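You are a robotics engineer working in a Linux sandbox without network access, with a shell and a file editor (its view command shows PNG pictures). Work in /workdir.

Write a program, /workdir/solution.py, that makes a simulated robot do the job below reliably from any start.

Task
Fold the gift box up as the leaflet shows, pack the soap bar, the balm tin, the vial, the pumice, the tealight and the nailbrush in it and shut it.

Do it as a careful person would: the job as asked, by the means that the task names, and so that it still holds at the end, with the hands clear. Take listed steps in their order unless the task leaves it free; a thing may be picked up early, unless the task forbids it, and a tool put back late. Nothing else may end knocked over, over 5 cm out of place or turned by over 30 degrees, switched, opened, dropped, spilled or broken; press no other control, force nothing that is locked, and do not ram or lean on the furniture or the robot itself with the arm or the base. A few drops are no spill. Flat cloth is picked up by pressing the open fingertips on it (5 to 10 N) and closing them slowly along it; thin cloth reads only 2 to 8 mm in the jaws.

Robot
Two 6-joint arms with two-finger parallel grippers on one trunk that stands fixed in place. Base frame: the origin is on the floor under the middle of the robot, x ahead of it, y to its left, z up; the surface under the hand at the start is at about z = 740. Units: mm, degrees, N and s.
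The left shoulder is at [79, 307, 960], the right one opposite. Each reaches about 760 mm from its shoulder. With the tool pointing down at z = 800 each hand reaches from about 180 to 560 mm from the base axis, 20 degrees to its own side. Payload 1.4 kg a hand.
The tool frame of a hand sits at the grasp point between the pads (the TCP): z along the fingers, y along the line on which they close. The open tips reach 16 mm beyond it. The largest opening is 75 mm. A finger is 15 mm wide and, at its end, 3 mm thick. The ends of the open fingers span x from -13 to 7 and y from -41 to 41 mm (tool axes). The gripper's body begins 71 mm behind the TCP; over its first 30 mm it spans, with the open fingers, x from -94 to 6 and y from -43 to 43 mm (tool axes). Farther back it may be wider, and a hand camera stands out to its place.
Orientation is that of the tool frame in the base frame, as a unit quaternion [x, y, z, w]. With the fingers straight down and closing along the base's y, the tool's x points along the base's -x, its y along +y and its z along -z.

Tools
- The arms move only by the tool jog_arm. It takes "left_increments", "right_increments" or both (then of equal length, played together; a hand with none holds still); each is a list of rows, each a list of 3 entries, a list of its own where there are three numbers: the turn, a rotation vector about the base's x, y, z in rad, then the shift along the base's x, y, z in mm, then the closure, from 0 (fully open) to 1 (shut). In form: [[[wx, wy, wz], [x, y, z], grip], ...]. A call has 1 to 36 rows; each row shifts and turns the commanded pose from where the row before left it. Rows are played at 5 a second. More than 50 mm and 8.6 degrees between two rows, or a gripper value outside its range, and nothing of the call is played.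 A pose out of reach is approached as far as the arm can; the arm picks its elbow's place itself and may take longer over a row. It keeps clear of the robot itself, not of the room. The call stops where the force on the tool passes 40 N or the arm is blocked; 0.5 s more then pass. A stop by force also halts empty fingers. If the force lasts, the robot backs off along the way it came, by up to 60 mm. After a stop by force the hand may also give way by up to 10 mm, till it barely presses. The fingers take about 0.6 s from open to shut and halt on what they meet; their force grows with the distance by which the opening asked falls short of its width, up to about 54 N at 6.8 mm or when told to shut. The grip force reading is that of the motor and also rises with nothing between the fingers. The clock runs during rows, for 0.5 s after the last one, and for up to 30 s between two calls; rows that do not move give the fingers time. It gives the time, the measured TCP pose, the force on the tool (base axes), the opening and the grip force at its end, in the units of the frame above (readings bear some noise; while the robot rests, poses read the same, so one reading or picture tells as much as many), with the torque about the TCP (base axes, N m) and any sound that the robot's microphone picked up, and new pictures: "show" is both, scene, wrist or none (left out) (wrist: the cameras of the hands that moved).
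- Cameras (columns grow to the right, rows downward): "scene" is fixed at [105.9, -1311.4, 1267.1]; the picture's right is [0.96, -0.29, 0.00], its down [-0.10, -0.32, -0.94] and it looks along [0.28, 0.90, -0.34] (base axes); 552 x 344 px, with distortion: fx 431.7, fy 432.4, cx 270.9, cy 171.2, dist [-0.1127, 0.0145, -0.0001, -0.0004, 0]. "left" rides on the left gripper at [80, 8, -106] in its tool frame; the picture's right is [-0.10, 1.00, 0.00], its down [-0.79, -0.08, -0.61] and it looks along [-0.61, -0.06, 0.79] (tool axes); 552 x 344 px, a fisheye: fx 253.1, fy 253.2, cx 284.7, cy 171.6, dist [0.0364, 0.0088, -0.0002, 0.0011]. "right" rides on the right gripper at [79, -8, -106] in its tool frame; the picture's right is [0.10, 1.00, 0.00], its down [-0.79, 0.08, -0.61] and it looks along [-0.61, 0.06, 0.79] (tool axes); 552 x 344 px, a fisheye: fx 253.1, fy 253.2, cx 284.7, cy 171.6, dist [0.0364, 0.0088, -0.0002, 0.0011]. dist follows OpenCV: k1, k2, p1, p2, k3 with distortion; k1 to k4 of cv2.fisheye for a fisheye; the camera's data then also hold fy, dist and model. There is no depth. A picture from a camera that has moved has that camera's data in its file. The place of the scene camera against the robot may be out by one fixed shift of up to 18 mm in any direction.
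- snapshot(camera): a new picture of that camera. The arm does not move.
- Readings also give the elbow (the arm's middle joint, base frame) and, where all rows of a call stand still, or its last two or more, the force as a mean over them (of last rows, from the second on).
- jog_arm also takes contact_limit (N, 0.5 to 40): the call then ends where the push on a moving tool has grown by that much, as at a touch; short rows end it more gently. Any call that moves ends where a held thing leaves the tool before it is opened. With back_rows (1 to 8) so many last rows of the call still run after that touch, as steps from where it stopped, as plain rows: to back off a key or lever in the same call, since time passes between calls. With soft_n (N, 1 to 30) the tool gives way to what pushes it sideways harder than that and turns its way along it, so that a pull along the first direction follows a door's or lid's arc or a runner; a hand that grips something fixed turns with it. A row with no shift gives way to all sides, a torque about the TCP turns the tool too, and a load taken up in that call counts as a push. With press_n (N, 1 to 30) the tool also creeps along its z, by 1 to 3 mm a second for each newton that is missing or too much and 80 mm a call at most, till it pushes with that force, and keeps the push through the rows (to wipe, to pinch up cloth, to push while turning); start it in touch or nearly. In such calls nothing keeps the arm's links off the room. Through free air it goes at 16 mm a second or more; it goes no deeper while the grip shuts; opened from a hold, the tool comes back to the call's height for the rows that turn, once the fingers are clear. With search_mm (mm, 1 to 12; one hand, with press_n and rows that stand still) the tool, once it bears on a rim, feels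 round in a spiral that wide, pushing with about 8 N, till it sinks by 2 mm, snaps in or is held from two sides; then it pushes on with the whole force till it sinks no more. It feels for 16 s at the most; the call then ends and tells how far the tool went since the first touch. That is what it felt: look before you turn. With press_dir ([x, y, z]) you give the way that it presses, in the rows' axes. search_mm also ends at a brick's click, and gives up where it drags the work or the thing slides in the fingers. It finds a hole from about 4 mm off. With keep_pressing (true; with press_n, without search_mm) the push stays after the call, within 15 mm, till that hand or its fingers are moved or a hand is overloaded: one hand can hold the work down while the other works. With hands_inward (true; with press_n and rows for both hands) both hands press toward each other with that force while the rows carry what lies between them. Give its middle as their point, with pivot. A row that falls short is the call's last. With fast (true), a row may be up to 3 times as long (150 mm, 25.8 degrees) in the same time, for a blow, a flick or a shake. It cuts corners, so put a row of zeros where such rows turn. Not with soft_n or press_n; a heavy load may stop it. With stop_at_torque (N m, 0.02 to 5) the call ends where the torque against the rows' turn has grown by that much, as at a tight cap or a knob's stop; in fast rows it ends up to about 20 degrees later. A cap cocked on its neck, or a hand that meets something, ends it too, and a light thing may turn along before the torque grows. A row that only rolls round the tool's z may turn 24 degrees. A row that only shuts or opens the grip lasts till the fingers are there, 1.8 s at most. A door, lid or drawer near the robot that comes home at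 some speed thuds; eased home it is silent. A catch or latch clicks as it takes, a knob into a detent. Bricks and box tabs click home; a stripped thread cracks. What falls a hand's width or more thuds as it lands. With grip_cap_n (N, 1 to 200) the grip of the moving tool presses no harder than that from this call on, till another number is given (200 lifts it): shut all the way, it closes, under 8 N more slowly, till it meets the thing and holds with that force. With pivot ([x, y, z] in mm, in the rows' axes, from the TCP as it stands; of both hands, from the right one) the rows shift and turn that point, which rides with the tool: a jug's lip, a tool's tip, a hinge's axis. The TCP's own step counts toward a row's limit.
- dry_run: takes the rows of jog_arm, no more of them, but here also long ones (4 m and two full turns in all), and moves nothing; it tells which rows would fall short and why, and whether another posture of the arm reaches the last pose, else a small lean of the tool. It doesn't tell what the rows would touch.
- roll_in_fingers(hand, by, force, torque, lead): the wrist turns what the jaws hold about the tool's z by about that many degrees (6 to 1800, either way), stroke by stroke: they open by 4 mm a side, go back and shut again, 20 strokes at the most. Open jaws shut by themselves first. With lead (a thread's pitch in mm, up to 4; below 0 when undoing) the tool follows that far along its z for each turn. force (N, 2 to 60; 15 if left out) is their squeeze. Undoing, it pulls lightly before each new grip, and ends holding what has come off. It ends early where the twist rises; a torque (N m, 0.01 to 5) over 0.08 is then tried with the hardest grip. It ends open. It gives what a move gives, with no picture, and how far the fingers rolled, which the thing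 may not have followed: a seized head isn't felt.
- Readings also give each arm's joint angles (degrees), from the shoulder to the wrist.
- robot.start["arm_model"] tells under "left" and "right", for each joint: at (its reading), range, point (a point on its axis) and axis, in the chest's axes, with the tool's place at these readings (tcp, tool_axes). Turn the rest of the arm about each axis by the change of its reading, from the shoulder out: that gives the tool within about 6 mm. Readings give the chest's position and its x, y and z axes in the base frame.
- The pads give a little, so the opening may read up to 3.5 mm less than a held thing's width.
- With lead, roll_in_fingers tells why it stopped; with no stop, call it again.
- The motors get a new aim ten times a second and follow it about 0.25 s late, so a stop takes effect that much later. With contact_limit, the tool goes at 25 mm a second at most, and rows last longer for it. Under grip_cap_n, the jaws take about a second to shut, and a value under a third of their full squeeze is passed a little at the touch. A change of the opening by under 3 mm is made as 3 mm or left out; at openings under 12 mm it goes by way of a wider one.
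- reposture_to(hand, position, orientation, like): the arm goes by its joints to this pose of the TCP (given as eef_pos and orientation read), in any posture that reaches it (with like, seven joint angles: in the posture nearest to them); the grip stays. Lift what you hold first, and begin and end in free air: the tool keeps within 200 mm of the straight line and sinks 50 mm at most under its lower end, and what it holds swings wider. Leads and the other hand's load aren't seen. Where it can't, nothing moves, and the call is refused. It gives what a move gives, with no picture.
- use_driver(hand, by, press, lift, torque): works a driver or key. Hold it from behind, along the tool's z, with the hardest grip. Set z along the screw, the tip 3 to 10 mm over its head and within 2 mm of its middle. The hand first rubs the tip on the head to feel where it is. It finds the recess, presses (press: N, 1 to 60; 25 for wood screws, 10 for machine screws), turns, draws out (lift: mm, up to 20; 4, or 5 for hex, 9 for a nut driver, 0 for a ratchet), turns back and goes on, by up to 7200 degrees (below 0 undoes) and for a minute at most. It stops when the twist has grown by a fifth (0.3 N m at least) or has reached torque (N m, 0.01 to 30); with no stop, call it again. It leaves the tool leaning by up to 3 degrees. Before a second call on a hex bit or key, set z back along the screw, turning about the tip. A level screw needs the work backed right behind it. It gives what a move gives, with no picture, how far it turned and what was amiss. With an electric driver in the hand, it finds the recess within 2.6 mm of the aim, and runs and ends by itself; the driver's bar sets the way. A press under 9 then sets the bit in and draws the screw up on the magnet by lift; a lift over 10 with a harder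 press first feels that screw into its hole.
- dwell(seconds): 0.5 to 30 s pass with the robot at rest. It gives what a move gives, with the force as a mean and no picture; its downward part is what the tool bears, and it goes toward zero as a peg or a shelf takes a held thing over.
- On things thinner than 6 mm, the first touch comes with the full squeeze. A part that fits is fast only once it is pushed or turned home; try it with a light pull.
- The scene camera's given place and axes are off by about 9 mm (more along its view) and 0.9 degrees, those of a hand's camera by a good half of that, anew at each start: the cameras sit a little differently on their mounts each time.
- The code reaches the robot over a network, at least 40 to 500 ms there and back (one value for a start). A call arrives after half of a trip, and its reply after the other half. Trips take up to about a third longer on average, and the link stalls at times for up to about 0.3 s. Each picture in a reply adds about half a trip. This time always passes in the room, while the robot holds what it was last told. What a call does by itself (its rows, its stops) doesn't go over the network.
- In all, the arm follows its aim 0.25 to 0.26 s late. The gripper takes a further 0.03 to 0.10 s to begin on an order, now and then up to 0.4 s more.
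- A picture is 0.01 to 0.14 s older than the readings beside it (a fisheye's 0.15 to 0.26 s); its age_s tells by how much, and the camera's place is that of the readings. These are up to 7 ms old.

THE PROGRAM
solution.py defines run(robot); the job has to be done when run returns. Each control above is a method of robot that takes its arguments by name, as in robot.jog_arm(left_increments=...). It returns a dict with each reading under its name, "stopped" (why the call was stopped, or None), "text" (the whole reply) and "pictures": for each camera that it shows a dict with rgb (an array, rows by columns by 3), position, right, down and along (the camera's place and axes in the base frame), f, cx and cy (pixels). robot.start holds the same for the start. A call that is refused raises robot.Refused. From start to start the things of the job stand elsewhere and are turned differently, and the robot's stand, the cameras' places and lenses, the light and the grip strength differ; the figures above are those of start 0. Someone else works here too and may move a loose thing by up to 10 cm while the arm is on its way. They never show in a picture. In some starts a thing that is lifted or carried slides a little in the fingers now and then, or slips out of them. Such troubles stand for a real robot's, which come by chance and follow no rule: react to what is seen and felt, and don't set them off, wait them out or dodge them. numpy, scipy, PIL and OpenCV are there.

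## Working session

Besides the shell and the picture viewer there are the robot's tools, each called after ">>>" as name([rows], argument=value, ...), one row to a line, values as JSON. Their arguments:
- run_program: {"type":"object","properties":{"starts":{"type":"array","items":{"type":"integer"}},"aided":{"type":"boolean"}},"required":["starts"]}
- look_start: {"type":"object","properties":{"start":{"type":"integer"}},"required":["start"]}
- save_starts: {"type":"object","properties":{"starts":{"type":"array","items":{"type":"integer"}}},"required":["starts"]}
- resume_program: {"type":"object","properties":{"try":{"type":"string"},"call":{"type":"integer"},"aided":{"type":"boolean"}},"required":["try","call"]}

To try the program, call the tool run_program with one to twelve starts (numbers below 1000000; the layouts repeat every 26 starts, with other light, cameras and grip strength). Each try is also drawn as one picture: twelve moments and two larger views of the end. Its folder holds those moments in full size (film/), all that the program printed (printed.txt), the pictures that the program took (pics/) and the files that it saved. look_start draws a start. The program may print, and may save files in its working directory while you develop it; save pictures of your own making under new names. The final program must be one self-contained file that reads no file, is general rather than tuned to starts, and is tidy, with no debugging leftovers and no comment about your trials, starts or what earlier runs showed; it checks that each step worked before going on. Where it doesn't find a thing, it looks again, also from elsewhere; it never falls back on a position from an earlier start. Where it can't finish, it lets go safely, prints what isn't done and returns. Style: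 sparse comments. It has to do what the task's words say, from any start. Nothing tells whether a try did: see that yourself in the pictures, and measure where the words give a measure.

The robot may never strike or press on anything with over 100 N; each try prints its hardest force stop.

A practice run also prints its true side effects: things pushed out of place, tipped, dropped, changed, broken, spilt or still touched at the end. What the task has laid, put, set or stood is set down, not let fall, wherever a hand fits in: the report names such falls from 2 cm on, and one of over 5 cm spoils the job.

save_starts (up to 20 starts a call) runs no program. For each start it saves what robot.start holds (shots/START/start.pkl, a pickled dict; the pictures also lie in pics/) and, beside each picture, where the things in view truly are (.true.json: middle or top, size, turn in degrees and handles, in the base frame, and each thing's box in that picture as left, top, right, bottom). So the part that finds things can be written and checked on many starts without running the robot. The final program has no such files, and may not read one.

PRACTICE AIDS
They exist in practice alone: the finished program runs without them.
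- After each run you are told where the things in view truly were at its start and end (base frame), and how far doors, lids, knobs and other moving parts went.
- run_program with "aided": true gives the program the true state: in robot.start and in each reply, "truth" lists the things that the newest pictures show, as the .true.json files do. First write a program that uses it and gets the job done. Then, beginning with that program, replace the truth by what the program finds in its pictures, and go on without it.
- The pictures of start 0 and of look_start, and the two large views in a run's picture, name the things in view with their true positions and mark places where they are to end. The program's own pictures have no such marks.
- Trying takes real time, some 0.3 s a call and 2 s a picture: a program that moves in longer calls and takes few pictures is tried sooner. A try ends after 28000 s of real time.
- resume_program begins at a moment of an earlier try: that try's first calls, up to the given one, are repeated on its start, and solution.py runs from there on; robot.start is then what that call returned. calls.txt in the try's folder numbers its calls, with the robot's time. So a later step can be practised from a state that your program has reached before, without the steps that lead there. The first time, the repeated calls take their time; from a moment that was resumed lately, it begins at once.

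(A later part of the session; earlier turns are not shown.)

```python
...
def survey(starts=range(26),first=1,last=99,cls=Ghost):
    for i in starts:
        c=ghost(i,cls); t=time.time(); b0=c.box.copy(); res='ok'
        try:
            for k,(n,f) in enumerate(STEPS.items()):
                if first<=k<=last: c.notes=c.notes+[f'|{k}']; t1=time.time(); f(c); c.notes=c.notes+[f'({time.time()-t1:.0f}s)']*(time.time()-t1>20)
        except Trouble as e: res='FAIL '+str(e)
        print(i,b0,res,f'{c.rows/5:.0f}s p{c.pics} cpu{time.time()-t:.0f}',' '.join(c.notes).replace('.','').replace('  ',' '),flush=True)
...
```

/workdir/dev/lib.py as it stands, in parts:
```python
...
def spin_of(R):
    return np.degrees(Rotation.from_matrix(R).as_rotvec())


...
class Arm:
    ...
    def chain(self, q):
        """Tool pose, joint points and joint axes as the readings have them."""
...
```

```bash
cd /workdir; for s in 138 109 111 128 123 28 115 104 120; do echo "== $s"; sed -n '/===== 10/,$p' runs/071_start$s/log.txt | cut -c1-190 | head -${N:-22}; done 2>&1 | head -150
```

```text
== 138
===== 10 shut the lid
 plan right [30, 15] None 18
 plan left [0, -45, 45] None 12
hold front t1648 c645 l tip[-75,48,19] lag[-1,3,-3] P[-0.1,0.3,-0.8] w8.7 box[324.0,-36.0,-1.0] z742.0 tilt1 inner=92
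on t1654 c648 r tip[208,-35,138] lag[1,-5,-5] P[-2.2,-0.0,1.9] w59.4 box[323.0,-35.0,-1.0] z742.0 tilt1 
drawn t1661 c649 r tip[45,-37,172] lag[-5,-7,-18] P[-4.3,-0.6,2.0] w59.7 box[323.0,-35.0,-1.0] z742.0 tilt1 lid=27
over t1678 c653 r tip[-27,-34,100] lag[4,-4,1] P[-2.6,0.1,-0.3] w60.3 box[319.0,-36.0,-2.0] flap=74 lid=63 wingR=87
pinched t1681 c655 r tip[-3,-32,122] lag[29,-2,24] P[-6.2,1.5,-6.4] w40.3 box[321.0,-34.0,-3.0] flap=116 lid=53 wingR=85
low 37 t1686 c657 r tip[-10,-31,112] lag[29,-1,37] P[-4.9,1.2,-10.6] w34.2 box[320.0,-34.0,-4.0] flap=127 lid=60
   >> 658 stopped in row 8 (right hand): the held thing left the tool; the commanded pose is now the measured one
over t1692 c660 r tip[-30,-30,98] lag[2,0,-0] P[-1.6,-0.0,0.1] w60.6 box[315.0,-34.0,-4.0] flap=89 lid=63 wingR=87
pinched t1695 c662 r tip[-29,-31,103] lag[2,-1,4] P[-0.1,0.5,-4.4] w21.2 box[313.0,-34.0,-4.0] flap=149 lid=65
low 9 t1700 c664 r tip[-36,-32,84] lag[4,-2,9] P[1.8,0.4,-6.7] w19.1 box[315.0,-35.0,-4.0] flap=152 lid=76
   >> 665 stopped in row 7 (right hand): the held thing left the tool; the commanded pose is now the measured one
over t1705 c667 r tip[-32,-31,98] lag[-0,-1,-1] P[-0.7,-0.0,-0.7] w60.6 box[316.0,-35.0,-3.0] flap=90 lid=65
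pinched t1709 c669 r tip[-33,-31,100] lag[-1,-1,1] P[0.6,0.3,-3.4] w20.0 flap=142 lid=70
low 3 t1713 c671 r tip[-39,-33,78] lag[1,-3,3] P[1.0,0.5,-4.1] w19.1 box[320.0,-36.0,-2.0] lid=80
170 2.5 -3 t1715 c672 r tip[-42,-32,70] lag[-2,-2,-3] P[-0.9,0.1,-0.7] w33.6 flap=97
171 2.5 -3 t1717 c673 r tip[-40,-31,68] lag[0,-1,-3] P[-1.1,0.1,-0.5] w60.3 lid=82
176 3 -3 t1719 c674 r tip[-42,-31,58] lag[-0,-1,-3] P[-0.8,0.0,-1.1] w60.3 flap=93 lid=86
180 5 -4 t1721 c675 r tip[-44,-31,48] lag[-2,-1,-4] P[-0.6,0.0,-1.7] w60.6 flap=90 lid=91
180 14 -7 t1723 c676 r tip[-45,-32,45] lag[-3,-2,-7] P[-0.6,-0.1,-10.4] w60.6 box[320.0,-36.0,-3.0] 
== 109
===== 10 shut the lid
 plan right [30, 15] None 21
 plan left [0, -30, 55] None 11
hold front t1215 c534 l tip[-73,28,22] lag[-0,-2,0] P[-0.3,2.1,1.6] w8.7 box[343.0,-2.0,0.0] 
on t1219 c537 r tip[226,-32,129] lag[4,-2,0] P[-2.5,-0.6,1.2] w59.7 box[344.0,-2.0,0.0] 
drawn t1226 c538 r tip[39,-32,182] lag[-3,-2,-9] P[-3.2,-1.3,-0.6] w59.7 lid=24
over t1240 c542 r tip[-30,-31,98] lag[2,-1,-1] P[-1.6,-0.5,-0.4] w59.7 box[343.0,-3.0,0.0] top=83 lid=66 wingR=87
   >> 544 stopped in row 4 (right hand): the held thing left the tool; the commanded pose is now the measured one
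pinched t1245 c545 r tip[-36,-32,96] lag[-4,-2,-2] P[-0.1,-0.2,-1.0] w17.9 box[344.0,-3.0,0.0] flap=124 lid=68
low -4 t1248 c547 r tip[-44,-32,71] lag[-4,-2,-4] P[0.8,0.1,-1.6] w17.9 flap=120 lid=80
170 2.5 -2 t1250 c548 r tip[-42,-31,71] lag[-2,-1,-2] P[-0.8,-0.1,-1.2] w34.2 flap=96
171 2.5 -2 t1252 c549 r tip[-40,-30,69] lag[0,-0,-2] P[-0.7,0.1,-1.5] w59.7 flap=94 lid=83
176 3 -3 t1254 c550 r tip[-41,-30,58] lag[0,-0,-3] P[-0.8,-0.2,-1.1] w59.7 flap=91 lid=88
180 5 -6 t1255 c551 r tip[-43,-31,46] lag[-1,-1,-6] P[-0.6,-0.2,-1.9] w59.7 flap=89 lid=91
180 14 -9 t1256 c552 r tip[-45,-30,44] lag[-3,-0,-9] P[-0.6,-0.4,-10.4] w59.7 
off t1266 c554 r tip[-39,-30,113] lag[-1,1,-1] P[-0.7,0.4,0.9] w59.7 
 saw 557 right 336,-2,-0 d-8.0,0.5,-0.2 n230 0.82 back=87±0.4(90) lid=90±0.5(92)
CHECKPOINT 10 call 557
cpu 2 angles front=91 top=90 inner=90 back=87 lid=90 flap=79 sideL=89 fearL=90 bearL=86 wingL=85 sideR=89 fearR=90 bearR=90 wingR=85
== 111
===== 10 shut the lid
 plan right [30, 15] None 21
 plan left [0, -30, 55] None 11
hold front t1178 c523 l tip[-73,31,21] lag[1,1,-0] P[-1.8,2.3,2.2] w8.7 box[347.0,-2.0,0.0] z743.0 tilt1 
on t1182 c526 r tip[224,-29,128] lag[-0,1,1] P[-1.3,-0.5,-0.6] w60.0 box[346.0,-2.0,0.0] 
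drawn t1189 c527 r tip[39,-30,181] lag[-7,-0,-9] P[2.3,-0.3,-3.4] w60.0 lid=30
over t1204 c531 r tip[-36,-30,97] lag[-4,-0,-2] P[0.8,-0.9,-2.8] w60.0 box[342.0,-4.0,-1.0] lid=66 wingR=87
pinched t1206 c533 r tip[-38,-30,96] lag[-6,-0,-3] P[0.7,-0.3,-1.4] w18.6 flap=136
   >> 534 stopped in row 4 (right hand): the held thing left the tool; the commanded pose is now the measured one
low -5 t1211 c536 r tip[-45,-30,70] lag[-5,0,-5] P[0.7,-0.3,-0.8] w18.6 box[347.0,-3.0,-1.0] flap=126 lid=80
170 2.5 -3 t1213 c537 r tip[-42,-29,70] lag[-3,1,-3] P[-0.9,-0.4,-0.4] w34.2 flap=96
171 2.5 -5 t1215 c538 r tip[-42,-29,66] lag[-2,1,-5] P[-0.8,-0.3,0.1] w60.0 box[347.0,-3.0,-2.0] lid=82
176 3 -6 t1216 c539 r tip[-43,-28,55] lag[-2,2,-6] P[-0.6,-0.6,-0.1] w60.0 box[347.0,-4.0,-2.0] flap=92 lid=88
180 5 -6 t1218 c540 r tip[-44,-29,46] lag[-2,1,-6] P[-0.6,-0.4,-1.1] w60.0 flap=89 lid=92
180 14 -9 t1219 c541 r tip[-45,-28,43] lag[-3,2,-9] P[-0.9,-0.5,-8.9] w60.0 box[346.0,-4.0,-2.0] 
off t1229 c543 r tip[-42,-28,111] lag[-4,2,-4] P[-0.2,0.1,1.2] w60.0 
 saw 546 right 335,-4,-3 d-11.2,0.2,-0.6 n241 0.86 back=90±0.4(90) lid=106±0.3(92)
CHECKPOINT 10 call 546
cpu 3 angles front=89 top=90 inner=90 back=90 lid=106 flap=18 sideL=89 fearL=90 bearL=90 wingL=85 sideR=89 fearR=90 bearR=90 wingR=85
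== 128
===== 10 shut the lid
 plan right [30, 15] None 22
 plan left [0, -30, 55] None 9
hold front t1318 c579 l tip[-74,32,19] lag[-0,2,-3] P[-2.1,4.5,4.7] w8.7 box[340.0,-43.0,0.0] z743.0 tilt1 
on t1322 c582 r tip[216,-31,135] lag[0,-1,-2] P[-1.1,0.0,0.1] w60.0 
drawn t1330 c583 r tip[36,-35,172] lag[-8,-5,-19] P[-1.6,-0.5,0.2] w60.0 box[339.0,-43.0,1.0] lid=24
over t1344 c587 r tip[-33,-31,98] lag[-1,-1,-1] P[0.6,-0.5,-3.0] w60.0 box[331.0,-45.0,-2.0] lid=64 wingR=87
pinched t1347 c589 r tip[-31,-30,102] lag[0,-0,3] P[-0.1,0.1,-3.0] w19.5 box[333.0,-45.0,-2.0] flap=144
low 3 t1351 c591 r tip[-38,-31,78] lag[2,-1,3] P[0.3,0.0,-3.6] w19.2 box[334.0,-45.0,-2.0] lid=79
170 2.5 -4 t1353 c592 r tip[-41,-29,69] lag[-1,1,-4] P[-1.4,-0.2,-0.1] w34.2 box[336.0,-45.0,-2.0] flap=97
171 2.5 -3 t1354 c593 r tip[-40,-30,68] lag[1,0,-3] P[-1.4,-0.0,0.4] w59.7 lid=81
176 3 -3 t1356 c594 r tip[-41,-29,58] lag[0,1,-3] P[-1.0,-0.3,-0.1] w59.7 flap=94 lid=86
180 5 -6 t1357 c595 r tip[-42,-29,47] lag[-0,1,-6] P[-0.9,-0.3,-1.1] w59.7 flap=89 lid=91
180 14 -8 t1359 c596 r tip[-44,-30,44] lag[-3,-0,-8] P[-0.8,-0.1,-9.7] w59.7 
off t1369 c598 r tip[-39,-30,113] lag[-1,0,-2] P[-0.9,0.5,1.9] w59.7 
 saw 601 right 335,-48,-2 d-1.1,-2.5,-0.1 n212 0.84 back=90±0.6(90) lid=87±0.7(92)
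CHECKPOINT 10 call 601
cpu 2 angles front=89 top=90 inner=90 back=90 lid=87 flap=79 sideL=89 fearL=90 bearL=90 wingL=85 sideR=89 fearR=90 bearR=90 wingR=85
== 123
===== 10 shut the lid
 plan left [30, 15] None 25
 plan right [0, -30, 55] None 11
hold front t1288 c553 r tip[-74,-30,21] lag[0,-0,-1] P[0.2,0.6,-0.8] w8.8 box[345.0,3.0,0.0] z743.0 tilt1 
on t1292 c556 l tip[206,34,146] lag[2,3,-1] P[-2.0,0.1,0.6] w59.8 box[345.0,3.0,0.0] z743.0 tilt1 
drawn t1299 c557 l tip[38,33,184] lag[-3,3,-7] P[-1.5,0.6,-1.9] w59.8 box[344.0,3.0,0.0] z742.0 tilt1 lid=23
over t1314 c561 l tip[-32,32,98] lag[-1,2,-1] P[-0.4,0.7,-2.3] w59.8 box[341.0,5.0,1.0] inner=88 lid=65 wingL=87
   >> 563 stopped in row 4 (left hand): the held thing left the tool; the commanded pose is now the measured one
pinched t1319 c564 l tip[-37,31,96] lag[-6,1,-2] P[0.8,-0.1,-1.1] w17.5 box[343.0,5.0,1.0] flap=134 lid=68
low -4 t1322 c566 l tip[-43,31,71] lag[-4,1,-4] P[-0.1,0.1,-0.7] w17.5 box[343.0,5.0,0.0] lid=83
170 2.5 -3 t1324 c567 l tip[-41,31,70] lag[-2,1,-3] P[-0.6,-0.1,-1.7] w33.9 flap=94
171 2.5 -2 t1326 c568 l tip[-39,30,69] lag[2,0,-2] P[-1.0,-0.2,-1.4] w60.5 
176 3 -3 t1328 c569 l tip[-40,30,58] lag[1,-0,-3] P[-0.8,0.0,-1.2] w60.5 flap=91 lid=88
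180 5 -7 t1329 c570 l tip[-43,32,45] lag[-1,2,-7] P[-1.0,0.2,-1.3] w60.5 flap=88 lid=92
180 14 -9 t1331 c571 l tip[-45,31,44] lag[-3,1,-9] P[-0.9,0.2,-10.0] w60.5 
off t1341 c573 l tip[-40,29,114] lag[-2,-1,-1] P[-0.7,-0.2,0.6] w60.5 
 saw 576 left 338,4,-0 d-5.0,-0.5,-0.1 n210 0.82 back=91±0.4(90) lid=86±0.5(92)
CHECKPOINT 10 call 576
cpu 2 angles front=88 top=90 inner=90 back=91 lid=86 flap=82 sideL=89 fearL=90 bearL=90 wingL=85 sideR=89 fearR=90 bearR=90 wingR=85
== 28
===== 10 shut the lid
 plan left [30, 15] None 22
 plan right [0, -45, 45] None 12
hold front t1374 c609 r tip[-75,-47,19] lag[-2,-2,-3] P[0.1,0.5,-1.5] w8.8 box[337.0,3.0,-1.0] inner=94
on t1379 c612 l tip[226,33,127] lag[3,2,-1] P[-4.1,0.6,0.7] w59.8 
drawn t1386 c613 l tip[37,35,174] lag[-6,5,-16] P[-0.9,0.9,-3.3] w59.8 lid=25
over t1402 c617 l tip[-33,33,95] lag[-1,3,-4] P[-0.6,0.9,-2.8] w59.8 box[330.0,4.0,1.0] top=85 lid=66 wingL=87
pinched t1405 c619 l tip[-33,32,96] lag[-1,2,-3] P[-1.4,0.6,-1.6] w19.6 box[333.0,4.0,1.0] flap=139 lid=70
low -2 t1408 c621 l tip[-40,32,73] lag[-0,2,-2] P[0.1,1.1,-4.6] w19.2 lid=83
170 2.5 -5 t1410 c622 l tip[-41,32,68] lag[-1,2,-5] P[-1.8,0.5,-1.4] w34.3 box[334.0,4.0,1.0] flap=95
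171 2.5 -4 t1412 c623 l tip[-39,32,67] lag[2,2,-4] P[-2.2,0.1,-0.4] w59.8 flap=94
176 3 -6 t1414 c624 l tip[-40,32,55] lag[1,2,-6] P[-2.1,0.4,0.1] w59.8 flap=91 lid=88
180 5 -7 t1415 c625 l tip[-42,31,45] lag[0,1,-7] P[-2.0,0.5,-1.3] w59.8 flap=88 lid=92
180 14 -8 t1417 c626 l tip[-43,31,44] lag[-1,1,-8] P[-1.5,0.5,-10.5] w59.8 
off t1427 c628 l tip[-39,32,111] lag[-1,2,-4] P[-2.1,-0.3,1.9] w59.8 
 saw 631 left 337,5,1 d2.7,0.5,-0.1 n219 0.80 back=90±0.4(90) lid=88±0.5(92)
CHECKPOINT 10 call 631
cpu 2 angles front=90 top=90 inner=90 back=90 lid=88 flap=82 sideL=89 fearL=90 bearL=90 wingL=85 sideR=89 fearR=90 bearR=87 wingR=85
== 115
===== 10 shut the lid
 plan right [30, 15] None 24
 plan left [0, -30, 55] None 11
hold front t1409 c557 l tip[-74,29,23] lag[-0,-1,1] P[-1.4,2.8,3.3] w8.6 box[352.0,-6.0,-1.0] z743.0 tilt1 
on t1414 c560 r tip[209,-32,140] lag[-0,-2,-2] P[-1.3,-0.3,0.3] w59.7 box[352.0,-6.0,-1.0] z742.0 tilt1 
drawn t1421 c561 r tip[41,-35,174] lag[-7,-5,-17] P[-1.0,-0.4,-0.0] w59.7 box[352.0,-6.0,-1.0] z742.0 tilt1 lid=27
over t1437 c565 r tip[-34,-32,97] lag[-2,-2,-1] P[-0.2,-0.5,-1.8] w59.7 box[343.0,-7.0,-4.0] lid=65 wingR=87
pinched t1440 c567 r tip[-32,-32,102] lag[-0,-2,3] P[-0.1,0.5,-3.4] w19.1 box[344.0,-7.0,-4.0] flap=143 lid=67
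   >> 568 stopped in row 4 (right hand): the held thing left the tool; the commanded pose is now the measured one
low -10 t1448 c570 r tip[-44,-27,65] lag[-4,3,-10] P[-1.5,-0.8,2.5] w19.5 box[352.0,-4.0,-3.0] flap=132 lid=83
170 2.5 -14 t1450 c571 r tip[-46,-27,58] lag[-6,3,-14] P[-1.9,-0.7,5.3] w34.3 box[342.0,-4.0,-4.0] flap=90 lid=89
171 2.5 -19 t1452 c572 r tip[-48,-28,52] lag[-7,2,-19] P[-1.0,-0.5,7.7] w59.4 box[314.0,-2.0,-2.0] lid=91
176 3 -10 t1453 c573 r tip[-47,-27,50] lag[-6,3,-10] P[0.3,-0.6,2.1] w59.4 flap=88
180 5 -3 t1455 c574 r tip[-48,-27,49] lag[-6,3,-3] P[1.5,-0.4,-3.4] w59.4 
180 14 -6 t1457 c575 r tip[-50,-26,47] lag[-8,4,-6] P[0.7,-0.2,-10.0] w59.1 
off t1467 c577 r tip[-50,-30,97] lag[-12,-0,-18] P[-0.1,0.1,9.0] w59.7 lid=93
 saw 580 right 307,-4,-2 d-6.8,-2.1,0.0 n206 0.89 back=88±0.7(88) lid=87±0.8(93)
CHECKPOINT 10 call 580
cpu 2 angles front=88 top=90 inner=90 back=88 lid=87 flap=79 sideL=89 fearL=90 bearL=90 wingL=85 sideR=89 fearR=90 bearR=90 wingR=85
== 104
===== 10 shut the lid
 plan right [30, 15] None 23
 plan left [0, -45, 45] None 14
hold front t1581 c744 l tip[-64,37,24] lag[10,-8,3] P[-3.2,7.8,6.5] w8.7 box[359.0,-7.0,-1.0] z745.0 tilt3 
on t1585 c747 r tip[210,-29,152] lag[4,1,8] P[-1.4,-0.3,-1.6] w59.9 box[358.0,-6.0,-1.0] z744.0 tilt2 
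drawn t1592 c748 r tip[35,-35,169] lag[-12,-5,-21] P[2.7,0.3,-1.9] w59.6 box[358.0,-6.0,-1.0] z744.0 tilt2 lid=30
over t1607 c752 r tip[-10,-27,130] lag[22,3,31] P[-0.0,0.4,-11.9] w60.2 box[339.0,-6.0,-6.0] lid=41 wingR=80
pinched t1610 c754 r tip[-10,-24,125] lag[22,6,26] P[-1.1,0.1,-11.0] w41.2 box[331.0,-4.0,-8.0] flap=86 lid=33 back=90
```

```bash
cd /workdir; for s in 104 120; do echo "== $s"; sed -n '/===== 10/,$p' runs/071_start$s/log.txt | cut -c1-170 | head -34; done; tail -5 runs/071_start138/log.txt | cut -c1-170
```

```text
== 104
===== 10 shut the lid
 plan right [30, 15] None 23
 plan left [0, -45, 45] None 14
hold front t1581 c744 l tip[-64,37,24] lag[10,-8,3] P[-3.2,7.8,6.5] w8.7 box[359.0,-7.0,-1.0] z745.0 tilt3 
on t1585 c747 r tip[210,-29,152] lag[4,1,8] P[-1.4,-0.3,-1.6] w59.9 box[358.0,-6.0,-1.0] z744.0 tilt2 
drawn t1592 c748 r tip[35,-35,169] lag[-12,-5,-21] P[2.7,0.3,-1.9] w59.6 box[358.0,-6.0,-1.0] z744.0 tilt2 lid=30
over t1607 c752 r tip[-10,-27,130] lag[22,3,31] P[-0.0,0.4,-11.9] w60.2 box[339.0,-6.0,-6.0] lid=41 wingR=80
pinched t1610 c754 r tip[-10,-24,125] lag[22,6,26] P[-1.1,0.1,-11.0] w41.2 box[331.0,-4.0,-8.0] flap=86 lid=33 back=90
low 40 t1613 c756 r tip[-17,-22,115] lag[22,8,40] P[1.5,0.4,-12.5] w38.4 box[331.0,-3.0,-8.0] flap=92 lid=42
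over t1617 c758 r tip[-19,-24,117] lag[13,6,18] P[0.1,-0.1,-7.4] w60.5 box[316.0,-4.0,-4.0] flap=75
pinched t1621 c760 r tip[-14,-23,119] lag[18,7,20] P[-1.3,-0.2,-7.7] w37.0 box[309.0,0.0,-6.0] lid=28 flap=95 bearR=90
low 31 t1624 c762 r tip[-24,-21,106] lag[16,9,31] P[2.8,-0.2,-12.3] w36.7 lid=45 back=86
over t1628 c764 r tip[-27,-25,105] lag[4,5,6] P[-0.1,-0.7,-4.0] w60.2 box[295.0,-3.0,-3.0] lid=41 flap=75 wingR=78
pinched t1632 c766 r tip[-20,-25,110] lag[11,5,11] P[-1.0,-0.3,-6.0] w34.4 box[290.0,-1.0,-4.0] lid=26 flap=90 back=90
low 23 t1635 c768 r tip[-28,-25,98] lag[11,5,23] P[2.5,-0.2,-10.8] w34.4 box[288.0,-1.0,-4.0] lid=48 back=82
TROUBLE the flap catches on the front wall t1639 c770 box[277.0,-6.0,0.0] lid=39 flap=77 back=90
 saw 775 right 347,-4,-1 d88.1,1.7,2.9 n90 0.25 back=82±1.5(45) lid=23±1.8(22)
 saw 778 right 347,-4,-1 d88.1,1.7,2.9 n80 0.34 back=82±2.7(45) lid=23±2.5(22)
 saw 781 right 324,-10,-4 d64.8,-3.8,0.2 n279 0.58 back=79±0.7(45) lid=1±0.9(22)
 plan left [-20, 5] None 2
TROUBLE the left hand has no room for its next move t1660 c781 box[259.0,-6.0,-4.0] flap=75 lid=22 bearR=87 back=45
 saw 784 right 324,-10,-4 d64.8,-3.8,0.2 n154 0.39 back=79±1.7(45) lid=1±1.8(22)
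 saw 787 right 324,-10,-4 d64.8,-3.8,0.2 n90 0.55 back=79±2.1(45) lid=1±2.3(22)
 saw 790 right 324,-10,-4 d64.8,-3.8,0.2 n204 0.58 back=79±1.8(45) lid=1±2.2(22)
 saw 806 right 332,-4,0 d73.0,2.0,4.0 n158 0.41 back=79±1.8(45) lid=1±1.8(22)
 saw 809 right 259,-3,-5 d0.1,3.0,-1.2 n98 0.64 back=51±1.2(45) lid=16±1.3(22)
TROUBLE there is no place on the table where the hands have room t1711 c809 
 saw 814 right 258,-5,-4 d-0.5,1.4,0.0 n274 0.91 back=46±0.8(45) lid=21±1.0(22)
TROUBLE there is no place on the table where the hands have room t1750 c814 
 saw 817 right 259,-5,-4 d0.0,0.9,-0.0 n273 0.94 back=45±0.8(45) lid=22±1.0(22)
Traceback (most recent call last):
  File "solution.py", line 2363, in run
    STEPS[names[k]](c); dump(c, f'{k:02d}')
    ~~~~~~~~~~~~~~~^^^
== 120
===== 10 shut the lid
 plan left [30, 15] None 26
 plan right [0, -30, 55] None 11
hold front t1343 c625 r tip[-74,-28,22] lag[-1,2,0] P[-0.2,-2.3,2.3] w8.8 box[351.0,2.0,-1.0] 
on t1347 c628 l tip[206,35,138] lag[3,5,-10] P[-7.5,1.7,4.0] w59.6 box[350.0,2.0,-2.0] 
drawn t1354 c629 l tip[41,37,166] lag[-3,7,-24] P[-9.4,2.8,1.3] w59.8 lid=30
over t1369 c633 l tip[-22,32,101] lag[10,2,2] P[-4.8,1.1,-1.8] w60.9 box[346.0,2.0,0.0] flap=70 top=87 lid=60 wingL=87
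pinched t1372 c635 l tip[0,27,121] lag[32,-3,23] P[-8.4,0.5,-7.0] w41.4 box[345.0,-3.0,3.0] flap=109 lid=52 wingL=85
low 36 t1376 c637 l tip[-6,24,111] lag[33,-6,36] P[-8.1,1.1,-10.2] w37.0 box[344.0,-4.0,4.0] flap=118 lid=59
over t1380 c639 l tip[-19,27,104] lag[13,-3,5] P[-5.9,1.4,-1.3] w61.2 box[338.0,-3.0,2.0] flap=74 lid=55 wingL=87
pinched t1382 c641 l tip[0,24,119] lag[32,-6,21] P[-8.6,0.8,-4.8] w39.6 box[334.0,-7.0,5.0] flap=108 lid=47 wingL=85 back=78
low 31 t1386 c643 l tip[-9,22,106] lag[31,-8,31] P[-8.4,1.8,-8.6] w37.0 box[334.0,-8.0,5.0] flap=113 lid=58
over t1390 c645 l tip[-18,29,104] lag[14,-1,6] P[-6.5,1.2,-0.3] w60.5 box[323.0,-4.0,2.0] flap=75 lid=51
pinched t1393 c647 l tip[-4,25,114] lag[28,-5,16] P[-8.5,0.8,-2.1] w37.4 box[318.0,-10.0,4.0] lid=42 flap=106
low 26 t1397 c649 l tip[-12,23,101] lag[28,-7,26] P[-8.5,1.6,-6.2] w36.1 lid=58 flap=108 back=74
TROUBLE the flap catches on the front wall t1401 c651 box[304.0,-6.0,0.0] lid=51 flap=76
 saw 656 left 347,2,-1 d53.2,5.1,-5.0 n264 0.66 back=86±2.0(47) lid=19±2.9(30)
 saw 659 left 292,-2,4 d-1.6,0.9,0.2 n262 0.73 back=61±2.1(47) lid=12±2.8(30)
 plan left [0, -10] None 6
hold sideL t1429 c665 l tip[0,106,18] lag[0,-1,-0] P[-1.0,-0.9,2.3] w2.2 box[294.0,-1.0,4.0] 
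hold sideR t1429 c665 r tip[-4,-106,15] lag[-4,1,-3] P[0.8,-0.6,-0.6] w2.2 
 saw 675 right 339,-1,-0 d-5.0,-2.4,-0.0 n266 0.93 back=48±0.9(46) lid=27±1.0(29)
 plan left [30, 15] None 29
 plan right [0, -30, 55] None 9
hold front t1461 c680 r tip[-74,-29,22] lag[-0,1,1] P[-0.2,-1.4,1.0] w8.8 box[342.0,1.0,0.0] lid=29
on t1466 c683 l tip[152,35,169] lag[4,5,-8] P[-7.7,2.1,4.1] w60.3 
drawn t1471 c684 l tip[25,37,165] lag[-0,7,-17] P[-8.1,2.9,-0.2] w60.3 lid=47
over t1485 c688 l tip[-20,29,102] lag[12,-1,4] P[-4.3,0.9,-1.9] w60.1 box[340.0,-1.0,1.0] flap=78 lid=60 wingL=87
pinched t1488 c690 l tip[-1,26,121] lag[31,-4,23] P[-8.0,0.8,-7.4] w40.0 box[338.0,-3.0,3.0] flap=115 lid=52 wingL=85
low 36 t1491 c692 l tip[-6,24,111] lag[33,-6,36] P[-8.3,1.6,-10.5] w34.8 box[336.0,-4.0,4.0] flap=125 lid=59
over t1495 c694 l tip[-18,27,104] lag[13,-3,5] P[-6.1,1.7,-1.0] w61.4 box[329.0,-2.0,2.0] flap=77 lid=55 wingL=87
pinched t1498 c696 l tip[2,24,120] lag[34,-6,22] P[-8.8,0.8,-5.1] w38.1 box[324.0,-7.0,5.0] flap=114 lid=46 wingL=85 back=78
low 31 t1502 c698 l tip[-11,22,106] lag[29,-8,31] P[-7.0,2.0,-9.7] w36.7 box[323.0,-8.0,5.0] flap=115 lid=58
over t1506 c700 l tip[-19,26,105] lag[13,-4,6] P[-5.3,1.5,-1.8] w60.1 box[312.0,-6.0,3.0] flap=79 lid=52
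180 14 -7 t1723 c676 r tip[-45,-32,45] lag[-3,-2,-7] P[-0.6,-0.1,-10.4] w60.6 box[320.0,-36.0,-3.0] 
off t1734 c678 r tip[-38,-30,114] lag[-0,0,-1] P[-0.9,0.6,1.4] w60.3 lid=89
 saw 681 right 324,-37,-3 d4.0,-1.3,0.4 n239 0.88 back=87±0.4(87) lid=90±0.5(89)
CHECKPOINT 10 call 681
cpu 2 angles front=89 top=90 inner=90 back=87 lid=90 flap=82 sideL=89 fearL=90 bearL=85 wingL=85 sideR=89 fearR=90 bearR=85 wingR=85
```

```bash
cd /workdir; for s in 117 138; do echo "== $s"; sed -n '/===== 1 /,/===== 2/p' runs/071_start$s/log.txt | cut -c1-150 | head -24; done; grep -c "pried" runs/071_*/log.txt | tr '\n' ' '; grep -h "pried" runs/071_start{109,111,113,28,128}/log.txt | cut -c1-130 | head -30
```

```text
== 117
===== 1 fold up the sides
 saw 59 right 447,25,29 d-13.1,-2.5,-0.2 n208 1.00 
 plan right [-10] [-40, 45, 0, -15, 20] 12
 plan right [-40, -1] None 0
squeezed t127 c68 r tip[-40,-151,1] lag[0,5,0] P[-0.2,3.9,-1.9] w50.2 box[460.0,27.0,29.0] 
pried 6 t129 c69 r tip[-40,-149,5] lag[0,6,1] P[-0.3,5.7,0.5] w50.5 sideR=4
pried 6 t131 c70 r tip[-40,-149,10] lag[0,6,1] P[-0.2,6.8,2.5] w50.5 sideR=8
pried 1 t134 c71 r tip[-40,-144,27] lag[-0,1,-4] P[-1.3,7.8,2.4] w50.5 sideR=28
up t142 c74 r tip[-40,-133,32] lag[0,-10,-1] P[-0.2,5.3,2.0] w50.5 sideR=48
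over t151 c76 r tip[-35,-48,28] lag[-1,-3,11] P[1.3,4.1,-12.7] w50.0 sideR=144 fearR=-22 bearR=-22
 saw 83 right 448,24,29 d-11.6,-2.8,0.0 n241 0.91 sideR=88±1.0(84) fearR=-12±3.6(-7) bearR=-4±1.0(-7)
 plan left [-10] [0, -45, 20, -15, 20] 11
 plan left [0, -1] None 0
squeezed t180 c91 l tip[1,154,-1] lag[1,-2,-2] P[0.0,-4.1,-0.3] w50.8 sideR=84 fearR=-7 bearR=-7
pried 2 t183 c92 l tip[1,153,4] lag[1,-2,-0] P[-0.3,-6.0,1.1] w51.0 sideL=3
   >> 93 stopped in row 5 (left hand): the arm was blocked (hand on something outside); the commanded pose is now the measured one
TROUBLE a move was stopped: stopped in row 5 (left hand): the arm was blocked (hand on something outside); the commanded pose is now the measured one 
 saw 103 left 446,25,29 d-14.3,-0.8,-0.2 n182 0.97 sideL=6±2.9(0) fearL=-2±1.7(0) bearL=0±4.0(0)
 plan left [-10] [0, -28, 0, -15, 20] 15
 plan left [0, -1] None 0
squeezed t224 c112 l tip[4,151,-1] lag[4,-5,-2] P[0.2,-2.9,-2.7] w50.5 box[460.0,26.0,29.0] 
pried 5 t227 c113 l tip[5,151,5] lag[5,-5,0] P[0.1,-5.0,1.9] w50.5 sideL=4
   >> 114 stopped in row 5 (left hand): the arm was blocked (hand on something outside); the commanded pose is now the measured one
TROUBLE a move was stopped: stopped in row 5 (left hand): the arm was blocked (hand on something outside); the commanded pose is now the measured one 
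== 138
===== 1 fold up the sides
 saw 65 right 403,-138,16 d1.8,-4.6,0.0 n185 0.90 
 plan right [-10] [0, 28, 0, -15, 30] 11
 plan right [0, -1] None 0
squeezed t165 c72 r tip[-0,-152,-0] lag[-0,4,-1] P[0.1,4.1,-1.2] w50.5 box[401.0,-133.0,16.0] 
pried 4 t168 c73 r tip[1,-151,5] lag[1,4,0] P[-0.0,5.8,-0.0] w50.5 sideR=4
pried 4 t170 c74 r tip[1,-151,10] lag[1,4,1] P[-0.1,7.1,2.4] w50.8 sideR=8
pried -0 t173 c75 r tip[-0,-145,28] lag[-0,-0,-3] P[-0.9,8.2,2.3] w50.8 sideR=30
up t182 c78 r tip[-2,-128,33] lag[-2,-4,1] P[0.4,4.6,0.9] w50.5 sideR=59
over t192 c80 r tip[4,-47,26] lag[-2,-2,9] P[1.4,3.9,-13.1] w49.9 sideR=150 bearR=-41 fearR=-41
 saw 87 right 404,-138,16 d3.0,-4.8,0.2 n230 0.90 sideR=89±1.2(88) fearR=-18±4.0(-20) bearR=-19±0.6(-20)
 plan left [-10] [0, -45, 0, -15, 20] 13
 plan left [0, -1] None 0
squeezed t227 c94 l tip[-0,156,1] lag[-0,-0,0] P[0.4,-5.1,-2.2] w50.5 sideR=88 bearR=-20 fearR=-20
pried 2 t230 c95 l tip[-0,154,6] lag[-0,-2,2] P[0.6,-7.0,-1.2] w50.8 sideL=4
   >> 96 stopped in row 5 (left hand): the arm was blocked (hand on something outside); the commanded pose is now the measured one
TROUBLE a move was stopped: stopped in row 5 (left hand): the arm was blocked (hand on something outside); the commanded pose is now the measured one 
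 saw 106 left 402,-138,16 d1.0,-3.7,-0.5 n217 0.96 sideL=-1±2.7(0) fearL=0±1.4(-0) bearL=0±4.0(0)
 plan left [-10] [0, -28, 20, -15, 20] 17
 plan left [0, -1] None 0
squeezed t276 c114 l tip[2,153,0] lag[2,-2,-0] P[0.8,-4.0,-2.8] w50.5 box[401.0,-134.0,17.0] 
pried 4 t279 c115 l tip[2,152,6] lag[2,-4,2] P[0.8,-5.9,-0.3] w50.8 sideL=4
   >> 116 stopped in row 5 (left hand): the arm was blocked (hand on something outside); the commanded pose is now the measured one
TROUBLE a move was stopped: stopped in row 5 (left hand): the arm was blocked (hand on something outside); the commanded pose is now the measured one 
runs/071_start104/log.txt:6 runs/071_start109/log.txt:6 runs/071_start111/log.txt:6 runs/071_start113/log.txt:6 runs/071_start115/log.txt:6 runs/071_start117/log.txt:7 runs/071_start120/log.txt:6 runs/071_start123/log.txt:6 runs/071_start128/log.txt:6 runs/071_start133/log.txt:6 runs/071_start138/log.txt:9 runs/071_start28/log.txt:6 pried 3 t129 c69 r tip[3,-152,4] lag[3,3,-0] P[-0.2,5.8,0.5] w50.5 sideR=4
pried 4 t130 c70 r tip[3,-151,10] lag[3,4,1] P[-0.6,7.2,2.1] w50.5 sideR=9
pried 0 t133 c71 r tip[3,-145,28] lag[3,0,-2] P[-0.6,8.2,0.8] w50.5 sideR=32
pried 3 t184 c90 l tip[-0,153,5] lag[-0,-3,0] P[0.5,-6.3,-0.4] w50.5 sideL=4
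pried 3 t186 c91 l tip[-1,152,10] lag[-1,-3,1] P[-0.2,-7.4,3.0] w50.9 sideL=7
pried -1 t189 c92 l tip[-1,147,29] lag[-1,1,-2] P[-0.2,-8.5,0.8] w50.9 sideL=31
pried 4 t121 c67 r tip[3,-152,3] lag[3,4,-1] P[-0.1,5.7,0.9] w50.5 sideR=2
pried 4 t123 c68 r tip[3,-151,12] lag[3,4,3] P[-0.9,7.6,1.3] w50.5 sideR=11
pried -2 t125 c69 r tip[4,-147,26] lag[4,-2,-5] P[-0.6,8.2,1.4] w50.5 box[331.0,44.0,-22.0] sideR=28
pried 3 t184 c89 l tip[1,153,5] lag[1,-3,1] P[0.3,-6.1,-0.5] w50.2 sideL=4
pried 3 t186 c90 l tip[1,152,11] lag[1,-3,2] P[-0.0,-7.2,1.5] w50.5 sideL=7
pried -0 t188 c91 l tip[1,146,31] lag[1,0,0] P[-0.2,-8.2,-0.0] w50.5 box[330.0,44.0,-22.0] sideL=33
pried 2 t140 c67 r tip[-2,-153,5] lag[-2,2,0] P[0.2,5.9,0.6] w50.6 sideR=4
pried 2 t141 c68 r tip[-2,-153,13] lag[-2,2,4] P[-0.1,7.2,1.5] w50.6 sideR=11
pried -0 t144 c69 r tip[-1,-146,31] lag[-1,-0,0] P[0.5,7.9,0.5] w50.6 sideR=35
pried 1 t200 c90 l tip[-1,155,4] lag[-1,-1,-0] P[0.3,-6.5,-0.0] w50.6 sideL=4
pried 1 t202 c91 l tip[-1,154,7] lag[-1,-1,-2] P[-0.3,-7.3,4.0] w50.9 sideL=6
pried -2 t204 c92 l tip[-1,148,27] lag[-1,2,-4] P[-0.3,-8.5,0.9] w50.9 sideL=30
pried 5 t179 c96 r tip[2,-151,7] lag[2,5,2] P[0.1,6.1,-0.2] w50.4 sideR=4
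pried 5 t180 c97 r tip[2,-151,11] lag[2,5,2] P[-0.6,6.6,3.8] w50.8 sideR=7
pried 2 t183 c98 r tip[1,-144,31] lag[1,2,0] P[-0.6,7.8,1.2] w50.8 sideR=32
pried 6 t251 c126 l tip[1,149,5] lag[1,-6,1] P[-0.6,-5.3,1.3] w50.4 box[376.0,-50.0,-11.0] sideL=4
pried 6 t253 c127 l tip[0,149,11] lag[0,-6,2] P[-0.2,-6.7,2.8] w50.4 sideL=9
pried 3 t256 c128 l tip[1,143,30] lag[1,-3,-1] P[-0.4,-7.6,1.1] w50.4 sideL=32
pried 1 t128 c66 r tip[-22,-154,4] lag[-2,1,-0] P[0.2,6.2,0.0] w50.7 sideR=4
pried 1 t129 c67 r tip[-22,-154,11] lag[-2,1,2] P[0.2,7.4,2.1] w50.7 sideR=10
pried -1 t132 c68 r tip[-21,-146,31] lag[-1,-1,0] P[0.0,8.3,-0.3] w50.7 box[333.0,-166.0,-13.0] sideR=36
pried 2 t185 c89 l tip[2,154,7] lag[2,-2,2] P[0.1,-6.1,-0.1] w50.4 sideL=4
pried 2 t186 c90 l tip[2,153,10] lag[2,-2,1] P[-0.6,-7.2,3.6] w50.7 
pried -2 t189 c91 l tip[2,148,28] lag[2,2,-3] P[-1.0,-8.1,1.8] w50.7 box[333.0,-167.0,-13.0] sideL=27
```

```bash
cd /workdir/dev; cat > g10.py <<'EOF'
import sys,inspect; sys.path.insert(0,'/workdir/dev')
from ghost import *
class G(Ghost):
    rec=None
    def play(self,tracks,rest=0,show=None,**o):
        if self.robot:
            fn=next((f.function for f in inspect.stack() if f.function in ('pry','prepare','fold_side','tilt','fold_ear','lock_front','roll_front','hold_wall','raise_lid','shut_lid','carry')),None)
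            for arm,t in tracks.items():
                for q,g,b in t:
                    if np.abs(b).max()>3:
                        p0,R0=arm.chain(q)[:2]; p1,R1=arm.chain(q+b)[:2]
                        v=np.r_[np.linalg.norm(p1-p0),np.linalg.norm(spin_of(R1@R0.T)),np.abs(b)]
                        k=(fn,arm.name[0]); G.rec[k]=np.maximum(G.rec.get(k,0),v)
        return super().play(tracks,rest,show,**o)
for i in map(int,sys.argv[3:]):
    G.rec={}; survey([i],int(sys.argv[1]),int(sys.argv[2]),G)
    for k,v in G.rec.items(): print('   ',k,' '.join(f'{x:.1f}' for x in v))
EOF
export OMP_NUM_THREADS=1; python g10.py 1 1 13 8 5 7 9 2 3 24 | cut -c1-100 | grep -v prepare > /tmp/a0.txt & python g10.py 1 10 0 | cut -c1-100; wait; cat /tmp/a0.txt
```

```text
0 [ 391. -101.   -1.] ok 880s p38 cpu21 |1 r11 r0 l15 l0 |2 slide[350 -40 -5] l12 l12 r152 r12 l152 
    ('prepare', 'l') 83.3 14.1 0.0 5.5 2.9 6.8 7.4 2.0
    ('pry', 'r') 67.9 12.5 2.0 4.4 2.6 4.2 9.0 1.8
    ('pry', 'l') 83.4 14.1 2.0 4.6 2.5 7.9 7.1 1.8
    ('fold_side', 'r') 30.8 7.0 1.4 1.5 0.6 2.4 6.5 1.8
    (None, 'l') 67.7 11.4 0.0 3.4 2.0 5.5 3.7 1.4
    ('prepare', 'r') 67.9 12.5 0.0 4.4 2.6 4.2 6.0 1.8
    ('fold_side', 'l') 47.5 9.4 1.5 1.9 1.3 5.3 5.4 1.8
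    (None, 'r') 53.9 9.9 0.0 3.5 2.1 3.3 4.8 1.4
    ('roll_front', 'r') 25.8 5.8 0.7 0.6 0.6 4.2 3.3 1.1
    ('lock_front', 'l') 71.1 14.5 0.0 4.7 2.9 1.7 11.5 1.9
    ('hold_wall', 'l') 25.4 5.6 0.0 1.1 0.7 3.4 2.3 0.0
    ('raise_lid', 'r') 21.2 3.9 0.9 0.6 0.6 3.0 3.4 0.8
    ('hold_wall', 'r') 25.5 5.7 0.0 1.1 0.7 3.4 2.3 0.0
    ('shut_lid', 'r') 35.9 6.5 0.0 3.4 2.0 0.9 4.8 0.2
13 [460.  27.  29.] ok 98s p3 cpu1 |1 r11 r0 l15 l0
    ('pry', 'r') 85.0 12.0 2.8 6.3 3.3 2.2 9.0 1.8
    ('pry', 'l') 82.6 15.8 1.3 4.2 2.5 10.4 5.4 1.8
    ('fold_side', 'r') 38.2 6.9 2.0 2.3 1.2 1.4 6.5 1.8
    (None, 'l') 70.3 12.6 0.0 3.2 2.0 7.2 2.5 1.5
    ('fold_side', 'l') 54.4 10.9 1.0 1.9 1.7 7.0 4.4 1.8
    (None, 'r') 67.4 9.5 0.0 4.8 2.5 1.2 4.9 1.3
8 [ 401. -133.   16.] ok 99s p3 cpu1 |1 r11 r0 l15 l0
    ('pry', 'r') 56.9 10.7 2.3 4.6 2.5 3.7 8.8 1.8
    ('pry', 'l') 86.3 16.6 1.2 4.2 2.7 11.4 4.2 1.8
    ('fold_side', 'r') 33.1 7.1 1.6 1.9 1.1 2.5 6.4 1.8
    (None, 'l') 68.2 11.4 0.0 3.1 1.9 6.1 2.0 1.2
    ('fold_side', 'l') 60.3 11.8 0.9 2.3 1.9 7.9 3.6 1.8
    (None, 'r') 45.2 7.6 0.0 3.6 1.9 0.6 5.0 1.4
5 [379. -36. -32.] ok 102s p3 cpu1 |1 r11 r0 l15 l0
    ('pry', 'r') 82.0 15.3 0.8 4.3 2.7 8.1 7.2 2.5
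    ('pry', 'l') 80.8 13.1 2.7 5.5 2.9 1.7 9.3 2.6
    ('fold_side', 'r') 44.9 9.7 0.6 1.7 1.7 7.2 4.6 1.4
    (None, 'l') 69.8 11.2 0.0 4.7 2.5 1.4 8.0 2.2
    ('fold_side', 'l') 36.6 6.9 2.0 2.2 1.1 1.1 6.5 1.8
    (None, 'r') 68.9 12.8 0.0 3.4 2.3 6.8 2.1 1.3
7 [330.  44. -22.] ok 102s p3 cpu1 |1 r11 r0 l13 l0
    ('pry', 'r') 81.9 14.8 0.7 4.8 2.8 7.7 6.7 2.5
    ('pry', 'l') 63.7 12.3 2.1 4.3 2.3 2.3 9.2 2.6
    ('fold_side', 'r') 48.1 10.2 0.5 1.9 1.8 7.4 4.2 1.4
    (None, 'l') 54.9 10.5 0.0 3.7 2.0 1.9 7.9 2.2
    ('fold_side', 'l') 30.2 6.8 1.5 1.6 0.8 0.9 6.6 1.8
    (None, 'r') 65.6 11.8 0.0 3.5 2.2 5.8 0.7 1.0
9 [ 317. -169.   -9.] ok 103s p3 cpu1 |1 r11 r0 l15 l0
    ('pry', 'r') 35.6 8.8 1.4 3.0 1.5 3.2 9.1 2.5
    ('pry', 'l') 83.4 14.3 2.0 4.6 2.5 8.6 6.8 1.8
    ('fold_side', 'r') 24.9 6.4 1.0 1.4 0.4 4.5 6.6 1.4
    (None, 'l') 67.9 11.3 0.0 3.4 2.0 5.5 3.3 1.4
    ('fold_side', 'l') 49.9 9.8 1.4 1.9 1.4 5.6 5.2 1.8
    (None, 'r') 28.3 6.3 0.0 2.5 1.3 2.0 6.0 1.3
2 [376. -50. -12.] ok 100s p3 cpu1 |1 r11 r0 l15 l0
    ('pry', 'r') 80.4 15.0 1.6 4.5 2.8 6.9 7.7 1.8
    ('pry', 'l') 83.7 14.5 2.3 5.1 2.8 5.8 8.5 2.2
    ('fold_side', 'r') 39.6 8.6 1.1 1.3 1.2 4.9 5.8 1.8
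    (None, 'l') 67.0 11.6 0.0 3.8 2.2 4.6 5.6 1.8
    ('fold_side', 'l') 38.2 7.7 1.7 1.9 0.8 3.4 6.3 1.8
    (None, 'r') 63.9 11.8 0.0 3.5 2.2 5.5 3.9 1.4
3 [342.  39.  22.] ok 99s p3 cpu1 |1 r10 r0 l15 l0
    ('pry', 'r') 77.2 13.2 2.3 5.1 2.9 4.0 8.9 1.8
    ('pry', 'l') 79.1 15.9 1.0 4.2 2.5 6.9 8.9 2.5
    ('fold_side', 'r') 34.2 7.1 1.7 1.8 0.8 2.2 6.5 1.8
    (None, 'l') 66.0 13.2 0.0 3.5 2.1 5.8 7.4 1.9
    ('fold_side', 'l') 38.4 8.6 0.7 1.6 1.4 6.6 5.5 1.4
    (None, 'r') 61.4 10.5 0.0 4.0 2.3 3.2 4.8 1.4
24 [ 333. -167.  -13.] ok 101s p3 cpu1 |1 r11 r0 l15 l0
    ('pry', 'r') 37.3 8.7 1.3 3.2 1.6 2.7 9.1 2.5
    ('pry', 'l') 83.5 13.9 2.3 4.7 2.5 7.2 7.5 1.8
    ('fold_side', 'r') 24.3 6.4 0.9 1.3 0.4 4.8 6.6 1.4
    (None, 'l') 67.8 11.3 0.0 3.5 2.1 5.3 3.8 1.4
    ('fold_side', 'l') 46.9 9.1 1.6 2.1 1.2 4.9 5.6 1.8
    (None, 'r') 31.2 6.7 0.0 2.7 1.4 1.4 6.2 1.3
```

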